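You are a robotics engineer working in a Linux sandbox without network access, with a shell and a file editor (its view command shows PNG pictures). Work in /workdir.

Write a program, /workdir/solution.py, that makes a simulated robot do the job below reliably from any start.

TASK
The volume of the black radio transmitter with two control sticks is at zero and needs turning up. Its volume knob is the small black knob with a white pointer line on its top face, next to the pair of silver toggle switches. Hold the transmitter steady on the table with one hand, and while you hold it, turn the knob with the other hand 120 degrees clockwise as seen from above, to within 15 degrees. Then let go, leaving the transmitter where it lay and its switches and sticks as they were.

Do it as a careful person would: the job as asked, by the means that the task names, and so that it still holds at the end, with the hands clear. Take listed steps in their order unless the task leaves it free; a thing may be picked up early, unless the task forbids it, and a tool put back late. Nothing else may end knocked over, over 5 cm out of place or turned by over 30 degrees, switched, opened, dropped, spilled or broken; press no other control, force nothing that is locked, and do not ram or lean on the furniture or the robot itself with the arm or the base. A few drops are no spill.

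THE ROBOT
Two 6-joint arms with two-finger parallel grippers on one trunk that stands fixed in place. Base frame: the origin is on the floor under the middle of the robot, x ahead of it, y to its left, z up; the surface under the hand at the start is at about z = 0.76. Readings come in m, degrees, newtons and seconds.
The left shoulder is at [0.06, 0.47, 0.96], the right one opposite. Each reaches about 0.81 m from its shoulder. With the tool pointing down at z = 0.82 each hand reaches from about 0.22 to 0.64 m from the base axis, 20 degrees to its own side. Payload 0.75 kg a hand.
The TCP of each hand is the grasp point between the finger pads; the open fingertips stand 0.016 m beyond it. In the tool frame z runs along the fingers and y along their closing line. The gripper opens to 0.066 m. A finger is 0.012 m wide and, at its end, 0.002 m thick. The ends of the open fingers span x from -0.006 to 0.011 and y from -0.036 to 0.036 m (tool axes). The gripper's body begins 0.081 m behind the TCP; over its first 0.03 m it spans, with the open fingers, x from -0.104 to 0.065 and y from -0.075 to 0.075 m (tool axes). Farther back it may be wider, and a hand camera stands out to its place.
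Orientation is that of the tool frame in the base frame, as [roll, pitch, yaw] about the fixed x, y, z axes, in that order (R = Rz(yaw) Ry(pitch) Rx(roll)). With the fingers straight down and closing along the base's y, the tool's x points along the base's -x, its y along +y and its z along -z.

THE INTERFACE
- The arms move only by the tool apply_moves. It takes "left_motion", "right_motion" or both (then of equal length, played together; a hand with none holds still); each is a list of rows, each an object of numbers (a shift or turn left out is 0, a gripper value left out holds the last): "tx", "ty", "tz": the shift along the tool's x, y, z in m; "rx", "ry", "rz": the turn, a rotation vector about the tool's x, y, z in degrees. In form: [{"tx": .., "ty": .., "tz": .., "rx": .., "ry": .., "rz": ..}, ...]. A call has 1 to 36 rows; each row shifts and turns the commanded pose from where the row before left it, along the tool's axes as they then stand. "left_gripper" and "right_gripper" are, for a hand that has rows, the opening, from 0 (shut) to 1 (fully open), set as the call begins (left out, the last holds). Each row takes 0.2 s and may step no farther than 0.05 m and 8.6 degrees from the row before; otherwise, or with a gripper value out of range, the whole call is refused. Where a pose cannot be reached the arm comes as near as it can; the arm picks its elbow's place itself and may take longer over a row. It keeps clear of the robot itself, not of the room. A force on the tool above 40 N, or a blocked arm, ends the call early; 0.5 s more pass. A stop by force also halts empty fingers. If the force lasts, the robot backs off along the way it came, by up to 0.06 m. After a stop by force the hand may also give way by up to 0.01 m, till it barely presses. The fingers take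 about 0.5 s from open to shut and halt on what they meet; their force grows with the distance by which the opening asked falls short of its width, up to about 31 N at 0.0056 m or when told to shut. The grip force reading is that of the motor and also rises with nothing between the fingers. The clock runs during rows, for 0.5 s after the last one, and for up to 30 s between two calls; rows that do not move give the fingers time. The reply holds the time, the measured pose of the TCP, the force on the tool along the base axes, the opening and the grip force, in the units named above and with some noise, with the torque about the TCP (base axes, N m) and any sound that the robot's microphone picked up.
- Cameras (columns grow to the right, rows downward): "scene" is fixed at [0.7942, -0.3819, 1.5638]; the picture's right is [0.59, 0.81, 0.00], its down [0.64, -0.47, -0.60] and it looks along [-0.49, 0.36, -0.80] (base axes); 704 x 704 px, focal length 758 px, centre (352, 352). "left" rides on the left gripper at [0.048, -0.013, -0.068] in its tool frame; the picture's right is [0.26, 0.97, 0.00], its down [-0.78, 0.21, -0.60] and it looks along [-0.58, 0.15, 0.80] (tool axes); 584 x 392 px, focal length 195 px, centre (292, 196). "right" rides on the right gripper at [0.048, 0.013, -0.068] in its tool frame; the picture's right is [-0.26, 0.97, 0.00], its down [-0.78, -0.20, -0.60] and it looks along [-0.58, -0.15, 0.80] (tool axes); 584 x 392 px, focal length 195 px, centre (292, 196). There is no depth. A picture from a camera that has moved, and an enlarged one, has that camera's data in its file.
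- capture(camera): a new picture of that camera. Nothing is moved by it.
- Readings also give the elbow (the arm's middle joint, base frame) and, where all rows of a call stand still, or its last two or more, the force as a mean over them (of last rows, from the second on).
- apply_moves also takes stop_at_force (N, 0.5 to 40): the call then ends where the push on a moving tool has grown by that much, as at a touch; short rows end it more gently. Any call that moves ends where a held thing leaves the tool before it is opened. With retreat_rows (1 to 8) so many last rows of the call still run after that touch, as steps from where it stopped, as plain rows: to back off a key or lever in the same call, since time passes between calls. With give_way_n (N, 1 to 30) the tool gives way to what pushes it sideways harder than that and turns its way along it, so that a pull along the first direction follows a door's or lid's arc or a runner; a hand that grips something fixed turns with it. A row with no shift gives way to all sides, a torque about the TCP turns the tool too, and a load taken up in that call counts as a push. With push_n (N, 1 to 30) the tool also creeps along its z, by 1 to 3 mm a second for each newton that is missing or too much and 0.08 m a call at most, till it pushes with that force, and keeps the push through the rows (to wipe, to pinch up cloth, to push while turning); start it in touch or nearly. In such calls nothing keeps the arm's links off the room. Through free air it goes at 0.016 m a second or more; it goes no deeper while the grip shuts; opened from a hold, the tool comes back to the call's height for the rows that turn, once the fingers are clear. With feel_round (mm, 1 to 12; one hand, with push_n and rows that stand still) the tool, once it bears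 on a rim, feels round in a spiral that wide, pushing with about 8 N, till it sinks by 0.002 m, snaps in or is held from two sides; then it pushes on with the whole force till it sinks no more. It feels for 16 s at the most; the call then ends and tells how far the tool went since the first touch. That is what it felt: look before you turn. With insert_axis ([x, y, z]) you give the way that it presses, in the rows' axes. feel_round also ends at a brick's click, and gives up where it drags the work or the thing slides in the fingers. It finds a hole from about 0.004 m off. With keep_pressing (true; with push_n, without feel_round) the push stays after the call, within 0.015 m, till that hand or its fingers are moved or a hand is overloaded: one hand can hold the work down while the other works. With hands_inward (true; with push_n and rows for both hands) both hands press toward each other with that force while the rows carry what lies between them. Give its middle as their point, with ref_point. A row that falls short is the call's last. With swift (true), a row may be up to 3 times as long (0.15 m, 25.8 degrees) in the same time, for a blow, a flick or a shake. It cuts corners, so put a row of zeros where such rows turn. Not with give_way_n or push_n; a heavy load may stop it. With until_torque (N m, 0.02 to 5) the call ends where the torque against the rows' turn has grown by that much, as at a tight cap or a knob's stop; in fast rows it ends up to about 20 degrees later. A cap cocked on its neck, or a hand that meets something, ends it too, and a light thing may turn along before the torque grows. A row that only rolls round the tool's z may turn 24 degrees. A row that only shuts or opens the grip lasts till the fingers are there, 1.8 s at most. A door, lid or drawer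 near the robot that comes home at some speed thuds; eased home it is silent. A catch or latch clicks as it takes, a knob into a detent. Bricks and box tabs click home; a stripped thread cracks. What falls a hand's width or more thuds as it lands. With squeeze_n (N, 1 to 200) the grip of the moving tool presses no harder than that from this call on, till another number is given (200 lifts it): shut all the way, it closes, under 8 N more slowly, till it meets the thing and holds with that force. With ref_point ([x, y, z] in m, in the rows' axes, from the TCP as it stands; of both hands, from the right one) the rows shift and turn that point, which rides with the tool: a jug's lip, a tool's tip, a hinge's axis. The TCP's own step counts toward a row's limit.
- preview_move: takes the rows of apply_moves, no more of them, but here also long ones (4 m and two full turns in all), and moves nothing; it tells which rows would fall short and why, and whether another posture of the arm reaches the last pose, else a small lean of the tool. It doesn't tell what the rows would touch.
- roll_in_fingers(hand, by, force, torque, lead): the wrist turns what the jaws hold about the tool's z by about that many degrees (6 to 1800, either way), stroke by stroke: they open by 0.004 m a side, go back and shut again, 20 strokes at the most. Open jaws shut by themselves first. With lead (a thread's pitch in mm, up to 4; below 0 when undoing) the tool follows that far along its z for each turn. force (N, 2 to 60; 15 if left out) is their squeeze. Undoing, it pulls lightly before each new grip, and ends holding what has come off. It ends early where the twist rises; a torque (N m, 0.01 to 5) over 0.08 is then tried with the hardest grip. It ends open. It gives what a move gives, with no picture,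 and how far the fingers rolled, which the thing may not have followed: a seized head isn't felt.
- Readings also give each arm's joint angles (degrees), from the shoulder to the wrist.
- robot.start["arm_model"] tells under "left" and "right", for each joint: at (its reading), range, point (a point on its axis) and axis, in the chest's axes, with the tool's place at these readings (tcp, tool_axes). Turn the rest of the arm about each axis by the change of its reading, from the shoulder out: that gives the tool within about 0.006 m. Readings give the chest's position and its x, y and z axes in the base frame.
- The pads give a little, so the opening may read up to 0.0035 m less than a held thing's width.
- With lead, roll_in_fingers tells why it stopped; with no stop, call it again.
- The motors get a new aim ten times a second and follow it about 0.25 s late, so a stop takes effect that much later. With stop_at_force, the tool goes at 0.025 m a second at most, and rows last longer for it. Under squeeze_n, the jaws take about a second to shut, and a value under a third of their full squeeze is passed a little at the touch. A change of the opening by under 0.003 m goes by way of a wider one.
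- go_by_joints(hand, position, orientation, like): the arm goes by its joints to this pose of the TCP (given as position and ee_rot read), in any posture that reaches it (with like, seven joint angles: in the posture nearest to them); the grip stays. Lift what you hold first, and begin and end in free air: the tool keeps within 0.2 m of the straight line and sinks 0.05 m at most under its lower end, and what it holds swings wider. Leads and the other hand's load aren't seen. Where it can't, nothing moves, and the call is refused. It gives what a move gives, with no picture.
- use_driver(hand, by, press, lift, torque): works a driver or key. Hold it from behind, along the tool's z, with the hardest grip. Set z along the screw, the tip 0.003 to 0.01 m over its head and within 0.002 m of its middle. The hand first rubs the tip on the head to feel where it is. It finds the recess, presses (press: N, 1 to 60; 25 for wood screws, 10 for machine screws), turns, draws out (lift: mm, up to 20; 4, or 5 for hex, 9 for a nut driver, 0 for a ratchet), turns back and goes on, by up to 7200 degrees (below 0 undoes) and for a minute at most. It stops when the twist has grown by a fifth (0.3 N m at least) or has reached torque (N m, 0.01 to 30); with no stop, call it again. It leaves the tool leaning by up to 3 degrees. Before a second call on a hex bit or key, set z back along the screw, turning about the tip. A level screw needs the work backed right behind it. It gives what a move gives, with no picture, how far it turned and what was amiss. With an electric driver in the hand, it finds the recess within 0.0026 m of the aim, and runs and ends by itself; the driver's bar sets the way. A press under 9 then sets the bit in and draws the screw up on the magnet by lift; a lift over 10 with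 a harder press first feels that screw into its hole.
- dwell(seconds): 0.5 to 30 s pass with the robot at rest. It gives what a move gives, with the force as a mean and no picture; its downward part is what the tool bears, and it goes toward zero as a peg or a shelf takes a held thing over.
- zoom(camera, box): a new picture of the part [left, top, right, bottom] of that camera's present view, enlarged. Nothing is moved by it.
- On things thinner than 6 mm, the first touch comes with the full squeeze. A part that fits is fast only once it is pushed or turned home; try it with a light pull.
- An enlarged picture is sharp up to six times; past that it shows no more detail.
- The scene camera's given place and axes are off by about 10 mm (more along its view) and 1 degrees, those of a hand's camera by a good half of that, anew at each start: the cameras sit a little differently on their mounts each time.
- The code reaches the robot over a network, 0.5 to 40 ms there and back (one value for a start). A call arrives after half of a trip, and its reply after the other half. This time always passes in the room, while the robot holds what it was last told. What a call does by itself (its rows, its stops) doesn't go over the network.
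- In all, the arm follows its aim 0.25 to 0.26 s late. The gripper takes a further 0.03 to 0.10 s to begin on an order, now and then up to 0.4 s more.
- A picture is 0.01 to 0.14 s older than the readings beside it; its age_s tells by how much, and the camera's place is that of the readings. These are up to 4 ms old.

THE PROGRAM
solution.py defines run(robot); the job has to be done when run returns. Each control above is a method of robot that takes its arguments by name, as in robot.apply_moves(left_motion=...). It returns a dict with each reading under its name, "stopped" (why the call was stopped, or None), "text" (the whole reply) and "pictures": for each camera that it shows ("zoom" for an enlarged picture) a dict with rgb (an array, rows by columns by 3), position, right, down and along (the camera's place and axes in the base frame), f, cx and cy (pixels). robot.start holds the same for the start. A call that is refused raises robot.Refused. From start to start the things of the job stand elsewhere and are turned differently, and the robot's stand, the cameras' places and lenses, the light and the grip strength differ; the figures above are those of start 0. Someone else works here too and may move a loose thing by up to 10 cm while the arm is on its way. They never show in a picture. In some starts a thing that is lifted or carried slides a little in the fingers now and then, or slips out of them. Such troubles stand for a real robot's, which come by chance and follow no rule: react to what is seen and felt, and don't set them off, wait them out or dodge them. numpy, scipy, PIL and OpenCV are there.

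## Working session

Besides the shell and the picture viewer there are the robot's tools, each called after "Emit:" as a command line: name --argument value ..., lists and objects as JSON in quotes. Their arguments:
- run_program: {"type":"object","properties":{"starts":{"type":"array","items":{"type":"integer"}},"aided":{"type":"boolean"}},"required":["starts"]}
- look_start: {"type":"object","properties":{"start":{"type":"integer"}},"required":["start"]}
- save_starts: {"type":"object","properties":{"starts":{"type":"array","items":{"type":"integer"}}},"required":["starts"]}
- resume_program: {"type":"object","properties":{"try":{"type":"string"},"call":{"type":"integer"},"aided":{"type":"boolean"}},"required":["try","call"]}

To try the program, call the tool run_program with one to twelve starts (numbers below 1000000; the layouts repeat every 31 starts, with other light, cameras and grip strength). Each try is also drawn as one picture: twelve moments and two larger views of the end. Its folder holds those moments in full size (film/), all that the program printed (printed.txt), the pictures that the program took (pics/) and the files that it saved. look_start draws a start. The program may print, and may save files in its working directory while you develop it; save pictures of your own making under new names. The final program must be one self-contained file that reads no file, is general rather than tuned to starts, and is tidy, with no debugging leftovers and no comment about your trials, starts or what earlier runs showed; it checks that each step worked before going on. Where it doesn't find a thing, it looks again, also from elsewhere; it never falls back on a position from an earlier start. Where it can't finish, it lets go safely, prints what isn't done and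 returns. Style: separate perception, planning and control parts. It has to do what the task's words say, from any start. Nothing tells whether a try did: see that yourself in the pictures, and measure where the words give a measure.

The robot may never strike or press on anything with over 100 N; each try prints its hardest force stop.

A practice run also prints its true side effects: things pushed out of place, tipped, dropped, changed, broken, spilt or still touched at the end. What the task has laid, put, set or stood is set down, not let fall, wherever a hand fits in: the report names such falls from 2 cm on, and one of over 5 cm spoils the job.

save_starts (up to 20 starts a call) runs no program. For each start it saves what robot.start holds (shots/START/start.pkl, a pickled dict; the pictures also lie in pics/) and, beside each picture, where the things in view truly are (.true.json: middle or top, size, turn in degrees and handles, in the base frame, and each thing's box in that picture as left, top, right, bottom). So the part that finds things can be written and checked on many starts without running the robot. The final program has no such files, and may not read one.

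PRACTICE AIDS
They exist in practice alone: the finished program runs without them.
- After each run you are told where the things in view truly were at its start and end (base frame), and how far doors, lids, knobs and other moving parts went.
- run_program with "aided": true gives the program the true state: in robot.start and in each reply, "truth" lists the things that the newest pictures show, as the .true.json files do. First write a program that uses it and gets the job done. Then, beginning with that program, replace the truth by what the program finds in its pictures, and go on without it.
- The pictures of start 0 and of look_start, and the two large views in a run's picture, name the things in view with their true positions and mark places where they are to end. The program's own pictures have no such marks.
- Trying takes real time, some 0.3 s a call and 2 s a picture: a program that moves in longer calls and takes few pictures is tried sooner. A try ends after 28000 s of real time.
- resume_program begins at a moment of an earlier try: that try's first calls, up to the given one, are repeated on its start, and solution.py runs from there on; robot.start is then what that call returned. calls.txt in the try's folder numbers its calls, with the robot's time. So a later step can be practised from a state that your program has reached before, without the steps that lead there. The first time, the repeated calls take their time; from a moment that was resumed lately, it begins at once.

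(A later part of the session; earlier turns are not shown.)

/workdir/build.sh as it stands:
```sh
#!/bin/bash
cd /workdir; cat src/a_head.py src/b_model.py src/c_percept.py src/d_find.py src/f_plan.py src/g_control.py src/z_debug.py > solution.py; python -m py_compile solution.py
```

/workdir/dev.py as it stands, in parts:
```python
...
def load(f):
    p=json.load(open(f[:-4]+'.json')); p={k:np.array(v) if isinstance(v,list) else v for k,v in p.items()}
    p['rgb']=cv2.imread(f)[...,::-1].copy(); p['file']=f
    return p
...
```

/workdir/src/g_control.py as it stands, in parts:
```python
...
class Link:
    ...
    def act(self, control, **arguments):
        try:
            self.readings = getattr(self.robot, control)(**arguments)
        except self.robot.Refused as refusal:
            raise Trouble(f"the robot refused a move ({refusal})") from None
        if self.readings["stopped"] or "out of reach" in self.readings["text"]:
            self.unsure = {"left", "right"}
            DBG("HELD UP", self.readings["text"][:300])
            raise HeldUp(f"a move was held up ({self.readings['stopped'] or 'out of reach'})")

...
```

```bash
cd /workdir && cat src/c_percept.py src/d_find.py; cat t_plan.py; cat dbg.sh; cat t_hold.py
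```

```text
# --------------------------------------------------------------------------
# Perception
# --------------------------------------------------------------------------

class View:
    """A picture with its pinhole camera; `pose` is the camera's stated place."""

    def __init__(self, picture):
        self.rgb = np.asarray(picture["rgb"])
        self.shade = np.log(self.rgb.astype(np.float32).mean(axis=2) + 12)
        self.size = np.array(self.shade.shape[::-1])
        self.focal = picture["f"]
        self.centre = np.array([picture["cx"], picture["cy"]]) - 0.5
        axes = np.column_stack([picture[name] for name in ("right", "down", "along")])
        self.pose = frame(Rotation.from_matrix(axes).as_matrix(), 1000 * np.asarray(picture["position"]))
        self.usable = np.ones(self.shade.shape, np.uint8)

    def pixels(self, pose, points):
        """Where points fall whose frame has this pose before the camera."""
        seen = apply(pose, points)
        return self.focal * seen[..., :2] / np.maximum(seen[..., 2:], 1.0) + self.centre

    def sample(self, image, pixels, border=cv2.BORDER_REPLICATE):
        pixels = np.clip(pixels, -1e4, 1e4).astype(np.float32)
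        flat = pixels.reshape(len(pixels), -1, 2)
        values = cv2.remap(image, flat, None, cv2.INTER_LINEAR, borderMode=border)
        return values.reshape(pixels.shape[:-1] + image.shape[2:])

    def shows(self, pixels):
        return self.sample(self.usable, pixels, cv2.BORDER_CONSTANT) > 0

    def hide_hull(self, pose, points):
        cv2.fillConvexPoly(self.usable, cv2.convexHull(np.int32(self.pixels(pose, points))), 0)

    def hide_balls(self, pose, solid):
        seen = placed_balls(pose, solid)
        for centre, (depth, radius) in zip(self.pixels(pose, solid[:, :3]), seen[:, 2:]):
            if depth > 2 * radius:
                cv2.circle(self.usable, tuple(np.int32(centre)), int(self.focal * (radius + 6) / depth), 0, -1)

    def edge_frames(self, pose, edges):
        """Each edge point's pixel, its direction, its bright side and the pixels in a millimetre."""
        pixels = self.pixels(pose, edges.points)
        along = unit(self.pixels(pose, edges.points + 0.1 * edges.tangents) - pixels)
        scale = self.focal / np.maximum(apply(pose, edges.points)[:, 2], 1.0)
        return pixels, along, along[:, ::-1] * (1, -1), scale


Fit = namedtuple("Fit", "pose matched visible spread")


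def search_shift(view, poses, edges, shifts, blur):
    """These poses, each moved by the shift that suits it, in the order of how well their edges match."""
    sigma = max(0.7, blur * np.median(view.edge_frames(poses[0], edges)[3]))
    slope = np.dstack(np.gradient(cv2.GaussianBlur(view.shade, (0, 0), sigma))[::-1]) * sigma
    slope = np.float32(slope * view.usable[..., None] / (np.linalg.norm(slope, axis=2, keepdims=True) + 0.04))
    best = []
    for pose in poses:
        bright = view.edge_frames(pose, edges)[2]
        pixels = view.pixels(pose, shifts[:, None] + edges.points)
        scores = (view.sample(slope, pixels, cv2.BORDER_CONSTANT) * bright).sum(axis=(1, 2))
        best.append((scores.max(), pose @ shift(shifts[scores.argmax()])))
    return [pose for _, pose in sorted(best, key=lambda entry: -entry[0])]


def measure_edges(view, pose, edges, reach, contrast):
    """How far each edge truly lies to its bright side, and whether it was found and is in view."""
    pixels, along, bright, scale = view.edge_frames(pose, edges)
    step, sigma = 0.1, max(0.25, 0.7 / np.median(scale))
    offsets = np.arange(-reach - 3 * sigma, reach + 3 * sigma, step)
    across = offsets[:, None, None] * bright[:, None, None] + np.c_[[-0.3, 0, 0.3]] * along[:, None, None]
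    probes = pixels[:, None, None] + scale[:, None, None, None] * across
    visible = view.shows(probes[:, [0, -1], 1]).all(axis=1)
    profile = view.sample(view.shade, probes).mean(axis=2)
    rise = ndimage.gaussian_filter1d(profile, sigma / step, axis=1, order=1) * 2.5 * sigma / step
    left, middle, right = rise[:, :-2], rise[:, 1:-1], rise[:, 2:]
    offsets = offsets[1:-1]
    peaks = (middle >= left) & (middle > right) & (middle > contrast) & (abs(offsets) < reach)
    merit = peaks * np.sqrt(abs(middle)) * np.exp(-0.5 * (offsets / reach) ** 2)
    pick = np.arange(len(merit)), merit.argmax(axis=1)
    bend = np.minimum(left[pick] - 2 * middle[pick] + right[pick], -1e-9)
    distance = offsets[pick[1]] + step * np.clip(0.5 * (left[pick] - right[pick]) / bend, -1, 1)
    return distance, visible & peaks[pick], visible


def fit_edges(view, pose, edges, pivot, slack, reaches, contrast=0.06):
    """Refine a pose by its edges.  `slack` is how many degrees and mm it may well be off at `pivot`, by axis."""
    weight = np.diag(np.asarray(slack, float) ** -2)
    moved = np.zeros(6)

    def placed(x):
        return pose @ shift(x[3:]) @ turn(x[:3], pivot)

    for reach in reaches:
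        distance, found, visible = measure_edges(view, placed(moved), edges, reach, contrast)
        pixels, _, bright, scale = view.edge_frames(placed(moved), edges)
        slopes = np.column_stack([
            ((view.pixels(placed(moved + 0.01 * e), edges.points) - pixels) * bright).sum(axis=1) / scale / 0.01
            for e in np.eye(6)])
        noise, change = max(reach / 4, 0.3 / np.median(scale)), np.zeros(6)
        for _ in range(8):
            misfit = distance - slopes @ change
            trust = found / (noise ** 2 + misfit ** 2) / 2
            information = slopes.T @ (trust[:, None] * slopes) + weight
            change = np.linalg.solve(information, slopes.T @ (trust * distance) - weight @ moved)
        moved += change
    matched = found & (abs(misfit) < 2 * noise)
    return Fit(placed(moved), matched, visible, np.sqrt(np.trace(inv(information)[3:, 3:])))


def face_sketch(cell, half):
    """The face's shades and its outline, drawn on a square of 2 * half millimetres."""
    def fill(image, corners, value):
        cv2.fillPoly(image, [np.int32(np.round(np.asarray(corners) + half))], value)

    shades = np.zeros((2 * half + 1, 2 * half + 1), np.float32)
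    outline = shades.copy()
    fill(outline, FACE, 1)
    fill(shades, rectangle(*BEZEL), -0.15)
    fill(shades, rectangle(*SCREEN), 0.3)
    fill(shades, PLATE, 1.1)
    for at in GIMBALS:
        fill(shades, ring(at, 24, 24), -0.3)
        fill(shades, ring(at, 21, 24), 0.45)
    for at in NUTS:
        fill(shades, ring(at, 3.5, 6), 0.8)
    for at in BUTTONS:
        fill(shades, rectangle(-5.5, 5.5, -4.4, 4.4) + at, 0.8)
    return cv2.GaussianBlur(shades, (0, 0), 0.6 * cell), outline


def shell_sketch(sight, cell, half):
    """The dark shell on a light table, as seen along `sight`, and the part of the drawing that counts."""
    shell = np.zeros((2 * half + 1, 2 * half + 1), np.float32)
    for *centre, radius in SHELL_BALLS:
        at = (centre - sight * centre[2] / sight[2])[:2] + half
        cv2.ellipse(shell, (tuple(at), (2 * radius / -sight[2], 2 * radius), heading(sight)), 1, -1)
    return -cv2.GaussianBlur(shell, (0, 0), cell), cv2.dilate(shell, np.ones((41, 41)))


def likeness(shade, shown, sketch, mask):
    """The correlation of a sketch with a partly shown picture, at every shift."""
    n, a, aa, b, bb, ab = (cv2.matchTemplate(image, kernel * mask, cv2.TM_CCORR) for image, kernel in (
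        (shown, 1), (shade * shown, 1), (shade ** 2 * shown, 1),
        (shown, sketch), (shown, sketch ** 2), (shade * shown, sketch)))
    n = np.maximum(n, 1)
    variances = np.maximum(aa - a * a / n, 0.01 * n) * np.maximum(bb - b * b / n, 0.01 * n)
    return (ab - a * b / n) / np.sqrt(variances) * np.sqrt(n / mask.sum())


def face_candidates(view, camera, area, height, count):
    """Poses within `area` (x and y limits) of a level plane that look most like the transmitter."""
    cell, half = 3, 135
    columns, rows = (np.arange(low - half, high + half, cell / 2) for low, high in area)
    plane = np.dstack([*np.meshgrid(columns, rows), np.full((len(rows), len(columns)), height)])
    pixels = view.pixels(inv(camera), plane)
    shown = view.shows(pixels)[::2, ::2].astype(np.float32)
    shade = cv2.GaussianBlur(view.sample(view.shade, pixels) - view.shade.mean(), (0, 0), 1.0)[::2, ::2]
    sight = unit(np.r_[np.mean(area, axis=1), height] - camera[:3, 3])
    scores, yaws, face = [], np.arange(0, 360, 6), face_sketch(cell, half)
    for yaw in yaws:
        spin = cv2.getRotationMatrix2D((half, half), -float(yaw), 1)
        shell = shell_sketch(sight @ turn(Z * yaw)[:3, :3], cell, half)
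        scores.append(sum(
            likeness(shade, shown, *(cv2.warpAffine(image, spin, image.shape)[::cell, ::cell] for image in sketch))
            for sketch in (face, shell)))
    scores = np.array(scores)
    best, best_yaw = scores.max(axis=0), yaws[scores.argmax(axis=0)]
    peaks = np.argwhere(best == ndimage.maximum_filter(best, 9))
    peaks = sorted(peaks, key=lambda at: -best[tuple(at)])[:count]
    return [shift((area[0][0] + cell * i, area[1][0] + cell * j, height)) @ turn(Z * best_yaw[j, i])
            for j, i in peaks if best[j, i] > 0.4]


def best_fit(view, starts, edges, pivot, slack, reaches):
    """The pose that the best of these starts leads to, if most of the edges in view bear it out."""
    fit = max((fit_edges(view, pose, edges, pivot, slack, reaches) for pose in starts), key=lambda fit: fit.matched.sum())
    DBG("fit", fit.matched.sum(), fit.visible.sum(), round(fit.spread, 2), view=view, pose=fit.pose, edges=edges, fit=fit)
    return fit.pose if fit.matched.sum() >= max(45, 0.6 * fit.visible.sum()) else None


def fit_face(view, pose, leeway, sway=0.0):
    """The transmitter's pose before the camera, from one off by `leeway` mm and tilted by `sway`; or None."""
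    in_view = FACE_EDGES.points[view.shows(view.pixels(pose, FACE_EDGES.points))]
    if len(in_view) < 60:
        return None
    pivot, starts = in_view.mean(axis=0), [pose]
    if leeway > 3:
        steps, sight = np.arange(-leeway, leeway + 1, 1.5), inv(pose)[:3, 3] - pivot
        tilts = np.unique(sway * np.array([0 * X, X, -X, Y, -Y]), axis=0)
        starts = [pose @ shift(sight * nearer) @ turn(tilt + Z * yaw, pivot)
                  for tilt, yaw, nearer in product(tilts, (-6, -3, 0, 3, 6), np.linspace(-0.12, 0.12, 7))]
        sparse = Edges(*(part[::3] for part in FACE_EDGES))
        starts = search_shift(view, starts, sparse, grid(steps, steps, [0]), 1.3)[:4]
    return best_fit(view, starts, FACE_EDGES, pivot, (4, 4, 4, 10, 10, 10), (4, 3, 2, 1.2, 0.8, 0.6))


def fit_outline(view, pose, leeway):
    """The same from close to a handle, where little of the face shows: only a slide on the table is sought."""
    edges, steps = joined([FACE_EDGES, handle_edges(inv(pose)[:3, 3])]), np.arange(-leeway, leeway + 1, 1.5)
    in_view = edges.points[view.shows(view.pixels(pose, edges.points))]
    if len(in_view) < 45:
        return None
    starts = search_shift(view, [pose], edges, grid(steps, steps, [0]), 1.3)
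    return best_fit(view, starts, edges, in_view.mean(axis=0), (0.2, 0.2, 1, 4, 4, 0.4), (5, 4, 3))


def fit_fingers(view, pose, gap):
    """The tool's pose before its own camera, from the outline of the fingers; or None."""
    edges, steps = finger_edges(gap), np.arange(-18, 19, 1.5)
    pose = search_shift(view, [pose], edges, grid(steps, steps, steps), 1.0)[0]
    fit = fit_edges(view, pose, edges, Z * TIP_Z, (0.5, 0.5, 0.5, 5, 5, 5), (3, 2, 1, 0.6), contrast=0.3)
    DBG("fingers", fit.matched.sum(), fit.visible.sum(), round(fit.spread, 2), view=view, pose=fit.pose, edges=edges, fit=fit)
    return fit.pose if fit.matched.reshape(2, -1).mean(axis=1).min() > 0.8 else None


def read_pointer(view, pose):
    """The heading of the knob's white line on the transmitter's face, or None.  The glinting rim is left out."""
    outward = np.c_[ring((0, 0), 1, 360), np.zeros(360)][:, None, None]
    along, across = np.arange(0.5, 3.8, 0.2), np.arange(-2.4, 2.5, 0.1)
    probes = KNOB_TOP + outward * along[:, None] + np.cross(Z, outward) * across[:, None, None]
    ridges = -16 * ndimage.gaussian_filter1d(view.sample(view.shade, view.pixels(pose, probes)), 4, axis=1, order=2)
    ridges = ridges[:, abs(across) < 0.85]
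    best = np.unravel_index(ridges.mean(axis=2).argmax(), ridges.shape[:2])
    DBG("ridge", best, ridges[best].mean(), ridges[best].min())
    return float(best[0]) if ridges[best].min() > 0.12 else None


from dev import *
import time,sys
exec(''.join(open(f'src/{f}.py').read() for f in('a_head','b_model','f_plan')))
for i in map(int,sys.argv[1:]):
    s=pickle.load(open(f'shots/{i}/start.pkl','rb')); arms=[Arm(s,h) for h in('left','right')]
    P=POSES[i%31]; TX=frame(Rz(P[2]),[P[0]*1000,P[1]*1000,811.5]); t=time.time()
    post={a.name:a.posture(lookout(a,TX[:3,3])) for a in arms}
    try: p=plan_job(arms,TX,post,[])
    except Trouble as e: print(i,e); continue
    a=arms[p.turner=='right']; b=arms[p.turner!='right']; g=p.hold.grip
    room=clearance(a.swept([post[a.name],*p.stroke.route],KNOB_GAP),b.body(p.hold_route[-1],p.hold.gap))
    k=p.stroke.grip
    print(i,round(P[2]),p.turner[0],'lean',round(lean_of(k)),'ask',round(np.degrees(k[2,1])),'hd',round(heading(k[:3,0])),'elb',round(p.stroke.route[-1][2]),'c',round(p.stroke.cost),'| hold',g[:3,3].round(),'lean',round(lean_of(g)),'w',p.hold.width,'c',round(p.cost-p.stroke.cost),'elb',round(p.hold_route[-1][2]),'apart',round(room),'room',round(room_round(placed_balls(g,hand_balls(p.hold.gap)),p.hold)),'x',g[:3,0].round(1),p.hold_route[-1].round(),round(time.time()-t),flush=True)
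#!/bin/bash
# dbg.sh rundir [full]
f=$(ls -d /workdir/runs/$1 /workdir/runs/$1_* 2>/dev/null | head -1)/debug.txt
if [ "$2" = full ]; then sed 's/  */ /g; s/\[ /[/g; s/ \]/]/g' $f | cut -c1-220
else sed 's/  */ /g; s/\[ /[/g; s/ \]/]/g; s/moved.*err/err/; s/ F \[.*\] t/ t/; s/droop.*tool/tool/' $f | grep -v -e ' pointer' -e ' shut' | cut -c1-200; fi
from dev import *
import time,sys
exec(''.join(open(f'src/{f}.py').read() for f in('a_head','b_model','f_plan')))
SPOTS=np.array([(20,61,4.5),(24,63,4.5),(38,61,0)],float)
for i in map(int,sys.argv[1:]):
    s=pickle.load(open(f'shots/{i}/start.pkl','rb')); arms=[Arm(s,h) for h in('left','right')]
    P=POSES[i%31]; face=frame(Rz(P[2]),[P[0]*1000,P[1]*1000,811.5])
    post={a.name:a.posture(lookout(a,face[:3,3])) for a in arms}
    turner,holder=arms
    for stroke in list(best_strokes(turner,face))[:1]:
        print(i,'stroke',round(stroke.cost),round(heading(stroke.grip[:3,0])))
        turning=turner.swept([post[turner.name],*stroke.route],KNOB_GAP)
        sh=apply(inv(face),holder.shoulder)
        for spot in SPOTS:
            c=[]
            for lean,sw,roll in product(range(45,86,5),range(-60,61,10),range(0,360,15)):
                toward=apply(turn(Z*sw),sh-spot)
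                grip=shift(spot)@leaning(toward,lean)@turn(Z*roll)@POINTING_DOWN@shift((-3.5,0,-TIP_Z))
                if grip[2,0]<-.7: continue
                tips=apply(grip,np.vstack([finger_corners(side,0,0) for side in(-1,1)]))
                hold=Hold(shift(spot-tips[tips[:,2].argmin()])@grip,0.,0.,30+lean/3)
                cost=hold.cost+holder.strain(face@hold.grip)/3
                if cost>200: continue
                hand=placed_balls(hold.grip,hand_balls(0.)); 
                if not misses_plinth(placed_balls(face,hand)): continue
                room=room_round(hand,hold)
                if room<0: continue
                apart=clearance(turning,placed_balls(face,hand))
                if apart<5: continue
                c.append((cost+2*max(0,11-room)+max(0,50-apart)/2,lean,sw,roll,100*grip[2,0],room,apart,hold))
            for e in sorted(c,key=lambda e:e[0])[:9]:
                r=hold_route(holder,face,e[-1]); j=holder.solve(face@e[-1].grip)
                print('  ',spot,np.round(e[:-1]).astype(int),'route' if r else 'none',j if j is None else j.round().astype(int),r and round(clearance(turning,holder.body(r[-1],0.))),flush=True)
    print(holder.low,holder.high)
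```

```bash
cd /workdir && ls runs | tail -30; ls runs/023_start40 runs/023_start32; cat runs/023_start40/calls.txt | tail -20; grep -n "HELD" runs/023_start*/debug.txt | cut -c1-600
```

```text
011_start12
012_start12
013_start12
014_start12
015_start12
016_start12
017_start0
017_start1
017_start16
017_start3
018_start14
018_start15
018_start26
018_start27
018_start6
018_start9
019_start46
019_start57
019_start58
020_start31
020_start32
020_start40
020_start77
020_start88
020_start89
021_start32
022_start32
022_start40
023_start32
023_start40
runs/023_start32:
calls.txt
d001_fingers.jpg
d002_fingers.jpg
d003_fit.jpg
d004_fit.jpg
d006_fit.jpg
d010_fit.jpg
d013_fit.jpg
d016_fit.jpg
d022_fit.jpg
d028_fit.jpg
d034_fit.jpg
d040_fit.jpg
debug.txt
film
film.png
pics
printed.txt
solution.py

runs/023_start40:
calls.txt
d001_fingers.jpg
d002_fingers.jpg
d003_fit.jpg
d004_fingers.jpg
d005_fingers.jpg
d006_fit.jpg
d008_fit.jpg
d012_fit.jpg
d015_fit.jpg
d018_fit.jpg
d024_fit.jpg
d030_fit.jpg
d036_fit.jpg
d042_fit.jpg
d048_fit.jpg
debug.txt
film
film.png
pics
printed.txt
solution.py
26 45.6 s zoom
27 47.8 s apply_moves
28 49.3 s dwell
29 49.4 s zoom
30 51.6 s apply_moves
31 53.1 s dwell
32 53.2 s zoom
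33 55.4 s apply_moves
34 57.0 s dwell
35 57.0 s zoom
36 59.1 s apply_moves
37 59.9 s go_by_joints
38 61.6 s apply_moves
39 63.1 s dwell
40 63.2 s zoom
41 65.0 s apply_moves
42 66.2 s apply_moves
43 67.9 s apply_moves
44 68.7 s go_by_joints
45 70.1 s apply_moves
runs/023_start32/debug.txt:43:43 HELD UP time: 56.4
runs/023_start32/debug.txt:53:44 HELD UP time: 58.6
runs/023_start40/debug.txt:44:44 HELD UP time: 59.1
runs/023_start40/debug.txt:60:51 HELD UP time: 67.9
runs/023_start40/debug.txt:70:52 HELD UP time: 70.1
```

```bash
cd /workdir && ./build.sh; diff solution.py runs/023_start40/solution.py; sed -n 36,80p runs/023_start40/debug.txt | cut -c1-260; cat runs/023_start40/printed.txt | tail -30
```

```text
100c100
< BARE_SPOTS = np.array([(20, 61, 4.5), (77, -30, -8), (-77, -30, -8), (85.5, -50, -16.5), (-85.5, -50, -16.5)])
---
> BARE_SPOTS = np.array([(73, 52, 0), (77, -30, -8), (-77, -30, -8), (85.5, -50, -16.5), (-85.5, -50, -16.5)])
1205a1206,1219
> 
> def run(robot):
>     job = Job(robot); job.survey(); job.make_plan()
>     def ramp():
>         hand = job.hands[job.plan.holder]
>         for depth in (13, 14, 18, 22, 26, 30):
>             hand.glide(shift(-Z * depth) @ hand.pose, learn=False)
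>             r = robot.dwell(seconds=1); job.link.readings = r
>             job.is_held(); print(depth, r[hand.name + "_force"], r[hand.name + "_moment"])
>             try: job.look(job.plan.turner, (fit_face,), FACE_EDGES.points, leeway=9)
>             except Trouble: print("lost")
>             if not job.holder_in_place(): break
>     job.bear_down = ramp
>     job.take_hold(); job.let_go()
36 fit 331 374 0.26
37 left face [432.29 182.79 807.49] 147.6 change [-16.48   1.86  -0.7 ] droop [-2.56  3.48  0.  ] tool [ 152.78 -189.78  218.67]
38 in place? 0.2 [ 1.72  7.83 -2.69]
39 right moved [ 0.    2.57 -0.77 -2.12 -1.03  2.59] miss [ 0.24 -0.62 -1.24  0.72  0.43 -1.09] sag [1.49 0.42] fr [1.21 0.36] err [-1.04  6.24 15.05] F [0.8, 2.1, 4.8] t 55.4
40 held? 15.144169246630895 [0.0, 1.3, 4.2]
41 in place? 0.2 [ 0.77 14.07 -9.54]
42 fit 131 314 0.51
43 in place? 0.2 [ 0.77 14.07 -9.54]
44 HELD UP time: 59.1
left_position: [0.4051, 0.4249, 1.026]
left_ee_rot: [-159.8, -14.7, -147.8]
left_force: [0.1, 0.0, 0.1]
left_moment: [0.01, 0.0, -0.03]
left_finger_gap: 0.066
left_grasp_force: 0.0
left_joint angles: [-6.3, -0.8, 0.0, 101.0, 24.7, 84.3, 25.0]
left_elbow: [0.1167, 0.4769, 1.2612]
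right_pos
45 right moved [-0.49  0.86  1.48 -1.95 -0.65  2.24] miss [ 0.44  0.15 -2.78  2.66  0.64 -3.04] sag [1.49 0.42] fr [1.21 0.36] err [-4.17  9.78 13.55] F [-4.8, -17.7, 7.8] t 61.6
46 held? 13.774729710143106 [-4.7, -15.2, 6.9]
47 in place? 0.2 [ -3.28  23.85 -21.77]
48 fit 42 318 0.64
49 in place? 0.2 [ -3.28  23.85 -21.77]
50 right moved [0. 0. 0. 0. 0. 0.] miss [-0.06 -0.01 -0.29  0.4   0.   -0.6 ] sag [1.49 0.42] fr [1.21 0.36] err [0.45 0.73 1.58] F [-3.3, -10.8, 3.1] t 65.0
51 HELD UP time: 67.9
left_position: [0.4051, 0.4249, 1.026]
left_ee_rot: [-159.8, -14.7, -147.8]
left_force: [0.0, -0.2, -0.1]
left_moment: [-0.02, -0.04, -0.05]
left_finger_gap: 0.066
left_grasp_force: 0.1
left_joint angles: [-6.3, -0.8, 0.0, 101.0, 24.7, 84.3, 25.0]
left_elbow: [0.1167, 0.4769, 1.2612]
righ
52 HELD UP time: 70.1
left_position: [0.4051, 0.4249, 1.026]
left_ee_rot: [-159.8, -14.7, -147.8]
left_force: [1.1, -0.2, -0.3]
left_moment: [0.0, 0.0, -0.04]
left_finger_gap: 0.066
left_grasp_force: 0.1
left_joint angles: [-6.3, -0.8, 0.0, 101.0, 24.7, 84.3, 25.0]
left_elbow: [0.1167, 0.4769, 1.2612]
right_po
  File "<frozen runpy>", line 88, in _run_code
  File "solution.py", line 1219, in run
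    job.take_hold(); job.let_go()
                     ~~~~~~~~~~^^
  File "solution.py", line 1157, in let_go
    self.withdraw(self.plan.holder, hold.gap, inv(hold.grip) @ short_of(hold, 50))
    ~~~~~~~~~~~~~^^^^^^^^^^^^^^^^^^^^^^^^^^^^^^^^^^^^^^^^^^^^^^^^^^^^^^^^^^^^^^^^^
  File "solution.py", line 1149, in withdraw
    hand.glide(hand.pose @ step, learn=False)
    ~~~~~~~~~~^^^^^^^^^^^^^^^^^^^^^^^^^^^^^^^
  File "solution.py", line 874, in glide
    self.pursue(lambda: self.arm.line(self.joints, pose), learn)
    ~~~~~~~~~~~^^^^^^^^^^^^^^^^^^^^^^^^^^^^^^^^^^^^^^^^^^^^^^^^^
  File "solution.py", line 866, in pursue
    self.follow(path_from_here(), learn=False)
    ~~~~~~~~~~~^^^^^^^^^^^^^^^^^^^^^^^^^^^^^^^
  File "solution.py", line 853, in follow
    self.aim_through([start + leads[0], *(path + leads), path[-1] + leads[-1], path[-1] - self.sag])
    ~~~~~~~~~~~~~~~~^^^^^^^^^^^^^^^^^^^^^^^^^^^^^^^^^^^^^^^^^^^^^^^^^^^^^^^^^^^^^^^^^^^^^^^^^^^^^^^^
  File "solution.py", line 844, in aim_through
    self.send([row_between(a, b) for a, b in zip(poses, poses[1:])])
    ~~~~~~~~~^^^^^^^^^^^^^^^^^^^^^^^^^^^^^^^^^^^^^^^^^^^^^^^^^^^^^^^
  File "solution.py", line 826, in send
    self.link.act("apply_moves", **{f"{self.name}_motion": rows[at:at + MOST_ROWS]}, **options)
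    ~~~~~~~~~~~~~^^^^^^^^^^^^^^^^^^^^^^^^^^^^^^^^^^^^^^^^^^^^^^^^^^^^^^^^^^^^^^^^^^^^^^^^^^^^^^
  File "solution.py", line 780, in act
    raise HeldUp(f"a move was held up ({self.readings['stopped'] or 'out of reach'})")
<run_path>.HeldUp: a move was held up (out of reach)
```

```bash
cd /workdir && python - <<'E'
import numpy as np
P=np.load('poses.npy'); 
for i,p in enumerate(P): print(i,np.round(p[:2]*1000),round(p[2]))
E
(python t_plan.py 0 1 2 3 4 5 6 7 8 9 10 11 12 13 14 15 > p1.txt &  python t_plan.py 16 17 18 19 20 21 22 23 24 25 26 27 28 29 30 > p2.txt; wait); cat p1.txt p2.txt
```

```text
0 [554. -38.] 70
1 [336. 206.] -164
2 [396.  54.] 115
3 [464.   7.] 39
4 [481.   9.] 61
5 [408. -39.] 28
6 [549.   1.] 80
7 [446.   9.] 158
8 [477.  58.] 58
9 [451. 179.] 148
10 [525.  24.] 123
11 [445. -11.] 124
12 [436.  13.] 99
13 [422.  32.] 70
14 [478.  54.] 152
15 [437. 207.] 73
16 [586. -22.] 34
17 [453. -98.] 36
18 [424. 152.] 135
19 [477. -38.] 57
20 [435.  26.] 84
21 [540.  24.] 70
22 [566.  39.] 125
23 [429. -52.] 148
24 [571. -27.] 19
25 [523.  20.] 44
26 [467. 215.] 68
27 [586. -28.] 92
28 [408. -15.] 22
29 [448.  48.] 134
30 [503.  -0.] 64
0 70 r lean 12 ask 6 hd -44 elb 57 c 28 | hold [ 83. -22.   5.] lean 45 w 0.0 c 47 elb 55 apart 49 room 10 x [-0.7 -0.3  0.6] [ 35.  58.  55.  30.  28. 113.] 6
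1 -164 l lean 4 ask 1 hd -17 elb 90 c 1 | hold [20. 77. 13.] lean 75 w 0.0 c 72 elb 86 apart 27 room 13 x [ 0.9 -0.3 -0.4] [ 59.  52.  86. 143.  37. -90.] 7
2 115 r lean 0 ask 0 hd -17 elb 66 c 1 | hold [ 88. -63. -25.] lean 0 w 29.0 c 0 elb 89 apart 62 room 11 x [-0.2  1.   0. ] [41. 37. 89.  0. 54. 79.] 7
3 39 l lean 0 ask 0 hd -17 elb 64 c 1 | hold [-89. -67. -28.] lean 30 w 29.0 c 8 elb 79 apart 59 room 10 x [0.2 0.8 0.5] [33. 46. 79. 36. 57. 77.] 4
4 61 l lean 4 ask 4 hd -17 elb 57 c 3 | hold [-88. -63. -25.] lean 0 w 29.0 c 7 elb 50 apart 39 room 11 x [0.2 1.  0. ] [41. 57. 50.  0. 73. 83.] 3
5 28 l lean 0 ask 0 hd -17 elb 65 c 1 | hold [-89. -67. -28.] lean 30 w 29.0 c 8 elb 108 apart 59 room 10 x [0.2 0.8 0.5] [ 35.  31. 108.  48.  40.  73.] 3
6 80 l lean 20 ask -7 hd -178 elb 45 c 50 | hold [-90. -52. -23.] lean 20 w 31.0 c 24 elb 41 apart 48 room 6 x [0.3 1.  0. ] [32. 62. 41. 13. 60. 52.] 8
7 158 r lean 4 ask 2 hd -17 elb 59 c 2 | hold [ 88. -63. -25.] lean 0 w 29.0 c 0 elb 82 apart 58 room 11 x [-0.2  1.   0. ] [ 48.  41.  82.   0.  57. 129.] 2
8 58 l lean 0 ask 0 hd -17 elb 69 c 1 | hold [-89. -57. -25.] lean 31 w 31.0 c 14 elb 50 apart 49 room 9 x [0.1 0.9 0.5] [35. 60. 50. 34. 69. 67.] 4
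9 148 r lean 28 ask 24 hd -26 elb 44 c 132 | hold [ 88. -63. -25.] lean 0 w 29.0 c 0 elb 109 apart 97 room 11 x [-0.2  1.   0. ] [ 29.  27. 109.   0.  44.  99.] 6
10 123 r lean 8 ask 8 hd -17 elb 51 c 14 | hold [ 88. -63. -25.] lean 0 w 29.0 c 3 elb 45 apart 69 room 11 x [-0.2  1.   0. ] [36. 59. 45.  0. 75. 81.] 2
11 124 r lean 0 ask 0 hd -17 elb 74 c 1 | hold [ 88. -63. -25.] lean 0 w 29.0 c 0 elb 66 apart 62 room 11 x [-0.2  1.   0. ] [44. 49. 66.  0. 65. 91.] 2
12 99 r lean 0 ask 0 hd -17 elb 69 c 1 | hold [ 88. -63. -25.] lean 0 w 29.0 c 0 elb 58 apart 62 room 11 x [-0.2  1.   0. ] [40. 53. 58.  0. 69. 62.] 2
13 70 l lean 4 ask 1 hd -17 elb 71 c 1 | hold [-88. -63. -25.] lean 0 w 29.0 c 9 elb 57 apart 33 room 11 x [0.2 1.  0. ] [46. 53. 57.  0. 70. 79.] 3
14 152 r lean 8 ask 8 hd -17 elb 45 c 20 | hold [ 88. -63. -25.] lean 0 w 29.0 c 0 elb 84 apart 69 room 11 x [-0.2  1.   0. ] [ 41.  40.  84.   0.  56. 115.] 3
15 73 l lean 0 ask 0 hd -17 elb 106 c 1 | hold [-97. -51.  -5.] lean 50 w 0.0 c 47 elb 52 apart 59 room 28 x [ 0.7 -0.1  0.7] [ 47.  61.  52.  53.  36. 119.] 3
16 34 l lean 16 ask 11 hd -36 elb 45 c 45 | hold [-88. -54. -23.] lean 14 w 31.0 c 8 elb 57 apart 54 room 9 x [0.2 1.  0.2] [34. 54. 57.  9. 57. 99.] 3
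17 36 l lean 12 ask 11 hd -32 elb 48 c 30 | hold [-88. -63. -25.] lean 0 w 29.0 c 1 elb 95 apart 48 room 11 x [0.2 1.  0. ] [ 37.  34.  95.   0.  51. 103.] 7
18 135 r lean 16 ask 10 hd -36 elb 46 c 45 | hold [ 88. -63. -25.] lean 0 w 29.0 c 0 elb 107 apart 87 room 11 x [-0.2  1.   0. ] [ 31.  28. 107.   0.  45.  89.] 8
19 57 l lean 8 ask 8 hd -21 elb 48 c 16 | hold [-89. -65. -26.] lean 10 w 29.0 c 2 elb 66 apart 51 room 11 x [0.2 1.  0.2] [34. 49. 66. 11. 67. 75.] 4
20 84 l lean 4 ask 0 hd -17 elb 57 c 1 | hold [-88. -63. -25.] lean 0 w 29.0 c 16 elb 39 apart 24 room 11 x [0.2 1.  0. ] [43. 62. 39.  0. 78. 62.] 6
21 70 l lean 8 ask 8 hd -13 elb 45 c 21 | hold [-87. -43. -21.] lean 22 w 34.0 c 25 elb 50 apart 34 room 7 x [0.3 0.9 0.2] [35. 58. 50. 17. 56. 68.] 5
22 125 r lean 16 ask 11 hd -40 elb 46 c 44 | hold [ 85. -42. -20.] lean 10 w 34.0 c 8 elb 55 apart 70 room 9 x [-0.4  0.9  0. ] [35. 54. 55. -1. 61. 93.] 2
23 148 r lean 0 ask 0 hd -17 elb 81 c 1 | hold [ 88. -63. -25.] lean 0 w 29.0 c 0 elb 67 apart 62 room 11 x [-0.2  1.   0. ] [ 52.  48.  67.   0.  64. 123.] 2
24 19 l lean 12 ask 11 hd -21 elb 40 c 44 | hold [-88. -63. -25.] lean 0 w 29.0 c 2 elb 50 apart 48 room 11 x [0.2 1.  0. ] [ 38.  57.  50.   0.  73. 122.] 5
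25 44 l lean 4 ask 4 hd -17 elb 57 c 3 | hold [-89. -66. -27.] lean 20 w 29.0 c 8 elb 47 apart 53 room 10 x [0.2 0.9 0.3] [34. 60. 47. 21. 73. 87.] 5
26 68 l lean 0 ask 0 hd -17 elb 103 c 1 | hold [-98. -49.  -6.] lean 55 w 0.0 c 48 elb 58 apart 52 room 13 x [ 0.6 -0.   0.8] [ 50.  60.  58.  62.  18. 109.] 3
27 92 r lean 8 ask 7 hd -17 elb 48 c 25 | hold [ 84. -24.   6.] lean 40 w 0.0 c 44 elb 54 apart 54 room 19 x [-0.8  0.6  0.3] [34. 56. 54. 22. 33. 81.] 4
28 22 l lean 0 ask 0 hd -17 elb 74 c 1 | hold [-89. -67. -28.] lean 30 w 29.0 c 8 elb 108 apart 59 room 10 x [0.2 0.8 0.5] [ 40.  32. 108.  50.  34.  81.] 2
29 134 r lean 4 ask 4 hd -17 elb 58 c 3 | hold [ 88. -63. -25.] lean 0 w 29.0 c 0 elb 84 apart 65 room 11 x [-0.2  1.   0. ] [40. 40. 84.  0. 56. 97.] 3
30 64 l lean 8 ask 8 hd -13 elb 52 c 13 | hold [-88. -63. -25.] lean 0 w 29.0 c 8 elb 40 apart 45 room 11 x [0.2 1.  0. ] [38. 62. 40.  0. 78. 77.] 6
```

```bash
cd /workdir && sed -i 's/DBG("HELD UP", self.readings\["text"\]\[:300\])/DBG("HELD UP", self.readings["stopped"], self.readings["text"].split("chest axes")[-1].replace("\\n", " | ")[-500:], self.readings["left_joint angles"], self.readings["right_joint angles"])/' src/g_control.py && grep -n "HELD UP" src/g_control.py && ./build.sh
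```

```text
41:            DBG("HELD UP", self.readings["stopped"], self.readings["text"].split("chest axes")[-1].replace("\n", " | ")[-500:], self.readings["left_joint angles"], self.readings["right_joint angles"])
```

Emit:
run_program --starts '[40,32]'

```text
start 40: the program ran to its end; ended at 196 s after 121 calls; force stops 0; side effects: none; picture: runs/024_start40/film.png
truly, at the start (base frame, m): radio transmitter middle [0.451, 0.18, 0.786], turned 148.0 degrees; transmitter volume knob middle [0.448, 0.091, 0.815], turned to 0.0 degrees (shut 0.0, open 240.0); pitch stick middle [0.387, 0.19, 0.83], turned to 0.0 degrees (shut 0.0, open 25.0); transmitter backlight switch middle [0.364, 0.151, 0.82], turned to -22.0 degrees (shut -22.0, open 22.0); roll gimbal middle [0.387, 0.19, 0.811], turned to -0.0 degrees (shut 0.0, open 25.0); transmitter power button middle [0.448, 0.209, 0.816], slid to -0.0 (shut 0.0, open 0.001); transmitter bind button middle [0.459, 0.202, 0.816], slid to -0.0 (shut 0.0, open 0.001); transmitter beeper button middle [0.471, 0.195, 0.816], slid to -0.0 (shut 0.0, open 0.001); transmitter arm switch middle [0.456, 0.077, 0.82], turned to -22.0 degrees (shut -22.0, open 22.0); transmitter calibrate button middle [0.483, 0.187, 0.816], slid to -0.0 (shut 0.0, open 0.001); transmitter mode switch middle [0.47, 0.087, 0.82], turned to -22.0 degrees (shut -22.0, open 22.0); throttle stick middle [0.492, 0.135, 0.828], turned to -25.0 degrees (shut -25.0, open 25.0); yaw gimbal middle [0.487, 0.127, 0.811], turned to 0.0 degrees (shut 0.0, open 25.0)
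truly, at the end (base frame, m): radio transmitter middle [0.455, 0.18, 0.786], turned 148.0 degrees; transmitter volume knob middle [0.451, 0.092, 0.815], turned to 113.8 degrees (shut 0.0, open 240.0); transmitter arm switch middle [0.459, 0.078, 0.82], turned to -22.0 degrees (shut -22.0, open 22.0); transmitter mode switch middle [0.473, 0.088, 0.82], turned to -22.0 degrees (shut -22.0, open 22.0); throttle stick middle [0.495, 0.135, 0.828], turned to -25.0 degrees (shut -25.0, open 25.0); yaw gimbal middle [0.491, 0.128, 0.811], turned to 0.0 degrees (shut 0.0, open 25.0); transmitter backlight switch middle [0.368, 0.152, 0.82], turned to -22.0 degrees (shut -22.0, open 22.0); transmitter power button middle [0.451, 0.21, 0.816], slid to -0.0 (shut 0.0, open 0.001); pitch stick middle [0.39, 0.191, 0.83], turned to 0.0 degrees (shut 0.0, open 25.0); transmitter bind button middle [0.463, 0.203, 0.816], slid to -0.0 (shut 0.0, open 0.001); roll gimbal middle [0.39, 0.191, 0.811], turned to 0.0 degrees (shut 0.0, open 25.0); transmitter beeper button middle [0.474, 0.195, 0.816], slid to -0.0 (shut 0.0, open 0.001); transmitter calibrate button middle [0.486, 0.188, 0.816], slid to -0.0 (shut 0.0, open 0.001)
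truly, parts that move: transmitter volume knob turns from 0 (shut) to 240 (open) degrees: 0 at the start, 0 to 113.8 on the way, 113.8 at the end; pitch stick turns from 0 (shut) to 25 (open) degrees: 0 at the start, 0 to 0 on the way, 0 at the end; transmitter backlight switch turns from -22 (shut) to 22 (open) degrees: -22 at the start, -22 to -22 on the way, -22 at the end; roll gimbal turns from 0 (shut) to 25 (open) degrees: -0 at the start, -0 to -0 on the way, 0 at the end; transmitter power button slides from 0 (shut) to 1 (open) mm: -0 at the start, -0 to -0 on the way, -0 at the end; transmitter bind button slides from 0 (shut) to 1 (open) mm: -0 at the start, -0 to -0 on the way, -0 at the end; transmitter beeper button slides from 0 (shut) to 1 (open) mm: -0 at the start, -0 to -0 on the way, -0 at the end; transmitter arm switch turns from -22 (shut) to 22 (open) degrees: -22 at the start, -22 to -22 on the way, -22 at the end
Breaking off: a move was held up (stopped in row 4 (right hand): the held thing left the tool; the commanded pose is now the measured one).
Done: the knob is turned 115 degrees clockwise and the hands are clear.

start 32: the program ran to its end; ended at 116 s after 73 calls; force stops 0; side effects: none; picture: runs/024_start32/film.png
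truly, at the start (base frame, m): radio transmitter middle [0.336, 0.206, 0.786], turned -164.0 degrees; transmitter volume knob middle [0.4, 0.144, 0.815], turned to 0.0 degrees (shut 0.0, open 240.0); transmitter bind button middle [0.325, 0.227, 0.816], slid to -0.0 (shut 0.0, open 0.001); transmitter power button middle [0.311, 0.223, 0.816], slid to -0.0 (shut 0.0, open 0.001); transmitter beeper button middle [0.338, 0.23, 0.816], slid to -0.0 (shut 0.0, open 0.001); transmitter calibrate button middle [0.351, 0.234, 0.816], slid to -0.0 (shut 0.0, open 0.001); pitch stick middle [0.285, 0.165, 0.83], turned to 0.0 degrees (shut 0.0, open 25.0); throttle stick middle [0.397, 0.206, 0.828], turned to -25.0 degrees (shut -25.0, open 25.0); roll gimbal middle [0.285, 0.165, 0.811], turned to -0.0 degrees (shut 0.0, open 25.0); yaw gimbal middle [0.399, 0.197, 0.811], turned to 0.0 degrees (shut 0.0, open 25.0); transmitter backlight switch middle [0.3, 0.122, 0.82], turned to -22.0 degrees (shut -22.0, open 22.0)
truly, at the end (base frame, m): radio transmitter middle [0.34, 0.213, 0.786], turned -165.0 degrees; transmitter volume knob middle [0.403, 0.151, 0.815], turned to 119.6 degrees (shut 0.0, open 240.0); transmitter calibrate button middle [0.356, 0.242, 0.816], slid to -0.0 (shut 0.0, open 0.001); transmitter beeper button middle [0.343, 0.238, 0.816], slid to -0.0 (shut 0.0, open 0.001); transmitter bind button middle [0.329, 0.235, 0.816], slid to -0.0 (shut 0.0, open 0.001); transmitter power button middle [0.316, 0.231, 0.816], slid to -0.0 (shut 0.0, open 0.001); transmitter backlight switch middle [0.302, 0.13, 0.82], turned to -22.0 degrees (shut -22.0, open 22.0); throttle stick middle [0.401, 0.213, 0.828], turned to -25.0 degrees (shut -25.0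, open 25.0); pitch stick middle [0.289, 0.173, 0.83], turned to 0.0 degrees (shut 0.0, open 25.0); transmitter arm switch middle [0.419, 0.147, 0.82], turned to -22.0 degrees (shut -22.0, open 22.0); yaw gimbal middle [0.403, 0.204, 0.811], turned to -0.0 degrees (shut 0.0, open 25.0); roll gimbal middle [0.289, 0.173, 0.811], turned to -0.0 degrees (shut 0.0, open 25.0); front right motor middle [0.255, 0.788, 0.97], turned to -0.0 degrees (shut 0.0, open 360.0); monitor power button middle [0.414, 0.73, 0.785], slid to -0.0 (shut 0.0, open 0.001); monitor source button middle [0.411, 0.743, 0.785], slid to -0.0 (shut 0.0, open 0.001)
truly, parts that move: transmitter volume knob turns from 0 (shut) to 240 (open) degrees: 0 at the start, 0 to 119.6 on the way, 119.6 at the end; transmitter bind button slides from 0 (shut) to 1 (open) mm: -0 at the start, -0 to -0 on the way, -0 at the end; transmitter power button slides from 0 (shut) to 1 (open) mm: -0 at the start, -0 to -0 on the way, -0 at the end; transmitter beeper button slides from 0 (shut) to 1 (open) mm: -0 at the start, -0 to -0 on the way, -0 at the end; transmitter calibrate button slides from 0 (shut) to 1 (open) mm: -0 at the start, -0 to -0 on the way, -0 at the end; pitch stick turns from 0 (shut) to 25 (open) degrees: 0 at the start, 0 to 0 on the way, 0 at the end; throttle stick turns from -25 (shut) to 25 (open) degrees: -25 at the start, -25 to -25 on the way, -25 at the end; roll gimbal turns from 0 (shut) to 25 (open) degrees: -0 at the start, -0 to -0 on the way, -0 at the end
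Done: the knob is turned 118 degrees clockwise and the hands are clear.
```

```bash
cd /workdir && ./dbg.sh 024_start40 | grep -v -e ' fit ' -e ridge | cut -c1-170 | head -150
```

```text
1 fingers 82 108 0.2
2 fingers 99 108 0.15
4 fingers 91 108 0.18
5 fingers 108 108 0.15
7 left face [448.04 180.8 808.52] 147.6 change [-1.96 -31.2 -2.98] tool [166.93 -182.82 218.37]
9 right face [454.82 179.34 811.04] 146.9 change [-4.18 -5.66 -0.46] tool [-86.83 222.1 194.85]
10 PLAN right lean 27.999999999999996 -26.237817784043525 [55.24 58.55 43.42 0.12 50.01 132.54] hold [88.36 -62.93 -25.] 0.0 29.0 [28.4 27.16 108.71 0.06 44.12 98.58]
11 left err [-0.17 -0.29 2.31] t 33.7
13 left face [450.74 178.53 810.29] 147.1 change [2.7 -2.26 1.78] tool [89.2 -63.41 126.8]
14 left err [2.51 -0.93 1.32] t 38.3
16 left face [447.3 176.91 810.73] 145.8 change [-3.43 -1.63 0.44] tool [85.24 -64.82 45.89]
17 left err [-1. -0.36 1.33] t 40.8
19 left face [443.82 175.79 810.98] 143.9 change [-3.48 -1.12 0.25] tool [88.79 -62.12 11.07]
20 left err [0.59 0.17 1.88] t 43.1
22 in place? 26.0 [0.33 0.14 2.26]
23 left err [1.38 -0.55 3.59] t 47.6
24 pic [584 392]
25 held? 3.5948580851843417 [1.7, -0.2, 0.0]
26 in place? 25.4 [1.71 -0.4 1.86]
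27 right err [-0.38 -0.41 0.09] t 52.5
29 right face [452.81 178.39 811.03] 146.7 change [-2.01 -0.95 -0.01] tool [-43.83 102.6 115.81]
30 right err [-0.54 -0.11 -0.61] t 57.2
32 right face [453.55 177.5 811.09] 146.5 change [0.74 -0.89 0.07] tool [-43.35 95.02 36.29]
34 POINTER 92.0 0.0
35 line up [1.36 -0.04 -0.69]
36 right err [-0.19 -0.56 -1.51] t 59.3
38 right face [453.48 177.37 811.03] 146.5 change [-0.07 -0.13 -0.07] tool [-44.96 89.88 24.93]
40 POINTER 89.0 3.0
41 line up [-0.15 0.5 -1.48]
42 right err [1.31 -0.22 1.37] t 61.5
44 right face [453.58 177.61 811.03] 146.5 change [0.1 0.24 0.] tool [-46.35 84.43 18.91]
46 POINTER 89.0 3.0
47 line up [-1.35 -0.35 1.38]
48 right err [0.77 -0.5 0.57] t 63.4
49 right err [0.84 -0.09 0.46] t 64.7
51 right face [453.74 177.46 811.08] 146.6 change [0.16 -0.15 0.05] tool [-45.48 84.38 17.96]
53 POINTER 92.0 0.0
54 line up [-0.5 -0.44 0.45]
56 right face [453.6 177.53 811.] 146.6 change [-0.14 0.07 -0.08] tool [-43.11 84.37 18.22]
58 POINTER 91.0 1.0
59 line up [1.86 -0.42 0.69]
60 right err [-1.66 0.52 0.97] t 68.1
61 right err [-0.31 1.7 0.94] t 69.4
62 right err [0.4 0.67 2.28] t 71.0
63 right err [0.54 0.49 0.72] t 72.3
65 right face [453.55 177.61 811.09] 146.6 change [-0.04 0.07 0.09] tool [-45.34 84.05 18.18]
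67 POINTER 91.0 1.0
68 line up [-0.28 -0.74 0.65]
69 held? 3.7456960730282844 [-0.7, 0.6, -0.1]
70 in place? 25.4 [1.77 -0.4 2.01]
73 right face [453.78 177.78 811.38] 146.6 change [0.23 0.17 0.29] tool [-44.98 84.57 17.94]
75 POINTER 61.0 31.0
77 right face [453.72 177.58 811.13] 146.7 change [-0.06 -0.2 -0.24] tool [-43.93 84.31 18.17]
79 POINTER 61.0 31.0
80 line up [1.14 -0.49 0.65]
81 held? 3.757084642662903 [-0.5, 0.4, -0.2]
82 in place? 25.4 [1.85 -0.4 2.02]
85 right face [453.62 177.5 811.17] 146.6 change [-0.1 -0.08 0.04] tool [-44.7 84.49 18.66]
87 POINTER 35.0 57.0
89 right face [453.53 177.63 811.11] 146.6 change [-0.09 0.13 -0.06] tool [-44.85 83.89 18.92]
91 POINTER 35.0 57.0
92 line up [0.18 -0.93 1.41]
93 held? 3.7631949289823297 [-0.1, 0.1, 0.0]
94 in place? 25.4 [1.85 -0.48 2.02]
96 HELD UP stopped in row 4 (right hand): the held thing left the tool; the commanded pose is now the measured one : [[1.0, 0.0, 0.0], [0.0, 1.0, 0.0], [0.0, 0.0, 1.0]] |
97 TROUBLE a move was held up (stopped in row 4 (right hand): the held thing left the tool; the commanded pose is now the measured one)
98 right err [0.01 0.02 0.18] t 94.7
99 right err [-1.36 -0.37 -6.04] t 98.6
100 right err [0.28 -0.69 -2.81] t 100.5
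101 right err [0.31 0.31 -0.34] t 103.9
102 left err [0.16 -0. -0.03] t 106.0
103 left err [0.91 -0.2 3.39] t 109.9
104 left err [-0.83 -0.32 5.29] t 111.8
105 left err [1.11 0.56 3.77] t 114.8
108 left face [452.51 181.95 809.1] 148.3 change [11.51 -15.05 -2.4] tool [168.04 -181.82 220.48]
110 right face [457.55 180.6 811.41] 147.5 change [-4.45 -1.4 -0.09] tool [-82.32 226.85 202.1]
111 PLAN right lean 27.999999999999996 -26.310620854006224 [54.97 59.81 40.82 0.12 51.34 131.6] hold [88.36 -62.93 -25.] 0.0 29.0 [28.14 27.33 108.26 0.06 44.41 99.01]
112 left err [0.3 -0.43 -0.25] t 138.0
114 left face [454.04 180.16 809.99] 147.5 change [1.53 -1.79 0.89] tool [88.46 -63.04 125.02]
115 left err [1.13 1.28 0.6] t 142.5
117 left face [450.31 178.97 810.34] 146.2 change [-3.73 -1.19 0.35] tool [87.09 -65.66 45.25]
118 left err [0.76 0.39 -0.48] t 144.9
120 left face [446.93 177.68 810.59] 144.4 change [-3.39 -1.29 0.25] tool [87.9 -63.89 9.27]
121 left err [0.48 -0.3 -0.35] t 147.3
123 in place? 26.0 [0.41 -0.15 -0.38]
124 left err [1.74 -0.86 3.74] t 151.7
125 pic [584 392]
126 held? 3.7388121297518637 [0.1, 0.3, 4.4]
127 in place? 25.9 [2.15 -1.01 -0.64]
128 right err [0.82 0.64 2.06] t 156.2
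130 right face [456.12 179.81 810.89] 147.1 change [-1.44 -0.79 -0.52] tool [-44.53 104.61 118.4]
131 right err [0.38 0.57 -1.35] t 161.2
133 right face [456.77 178.92 811.32] 147.0 change [0.66 -0.89 0.42] tool [-43.44 93.93 35.21]
135 POINTER 352.0 100.0
136 line up [0.92 -1.15 -1.77]
137 right err [-0.38 -0.06 0.38] t 163.2
139 right face [456.81 178.88 811.23] 147.0 change [0.04 -0.03 -0.09] tool [-44.29 89.7 26.86]
141 POINTER 352.0 100.0
142 line up [0.38 0.32 0.44]
143 right err [0.04 -0.09 1.55] t 165.1
145 right face [456.84 179.02 811.13] 147.0 change [0.03 0.14 -0.1] tool [-45.06 84.93 19.2]
147 POINTER 352.0 100.0
148 line up [-0.18 0.17 1.65]
150 right face [456.8 179.08 811.08] 147.0 change [-0.05 0.05 -0.04] tool [-45.33 85.02 19.24]
152 POINTER 354.0 98.0
153 line up [-0.52 0.28 1.68]
154 held? 3.7450341116592654 [-0.8, 0.4, 4.1]
155 in place? 25.7 [2.17 -1.06 -0.63]
158 right face [456.93 179.14 811.06] 147.0 change [0.13 0.06 -0.02] tool [-45.12 85.1 20.1]
160 POINTER 335.0 117.0
161 right err [-0.58 -1.24 -8.09] t 175.0
163 right face [456.98 179.2 811.19] 146.9 change [0.05 0.06 0.12] tool [-45.05 96.85 31.25]
165 POINTER 337.0 115.0
166 right err [-0.08 -0.13 -0.33] t 176.9
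167 right err [-0.91 -0.29 -4.98] t 179.8
168 right err [-1.63 -1.16 -7.05] t 181.6
169 right err [0.39 1.93 1.01] t 184.9
170 left err [0.01 -0.01 0.08] t 186.3
171 left err [-0.25 -0.71 -0.78] t 190.2
172 left err [0.23 0.33 -1.14] t 192.3
173 left err [-2.24 0.85 0.46] t 196.3
```

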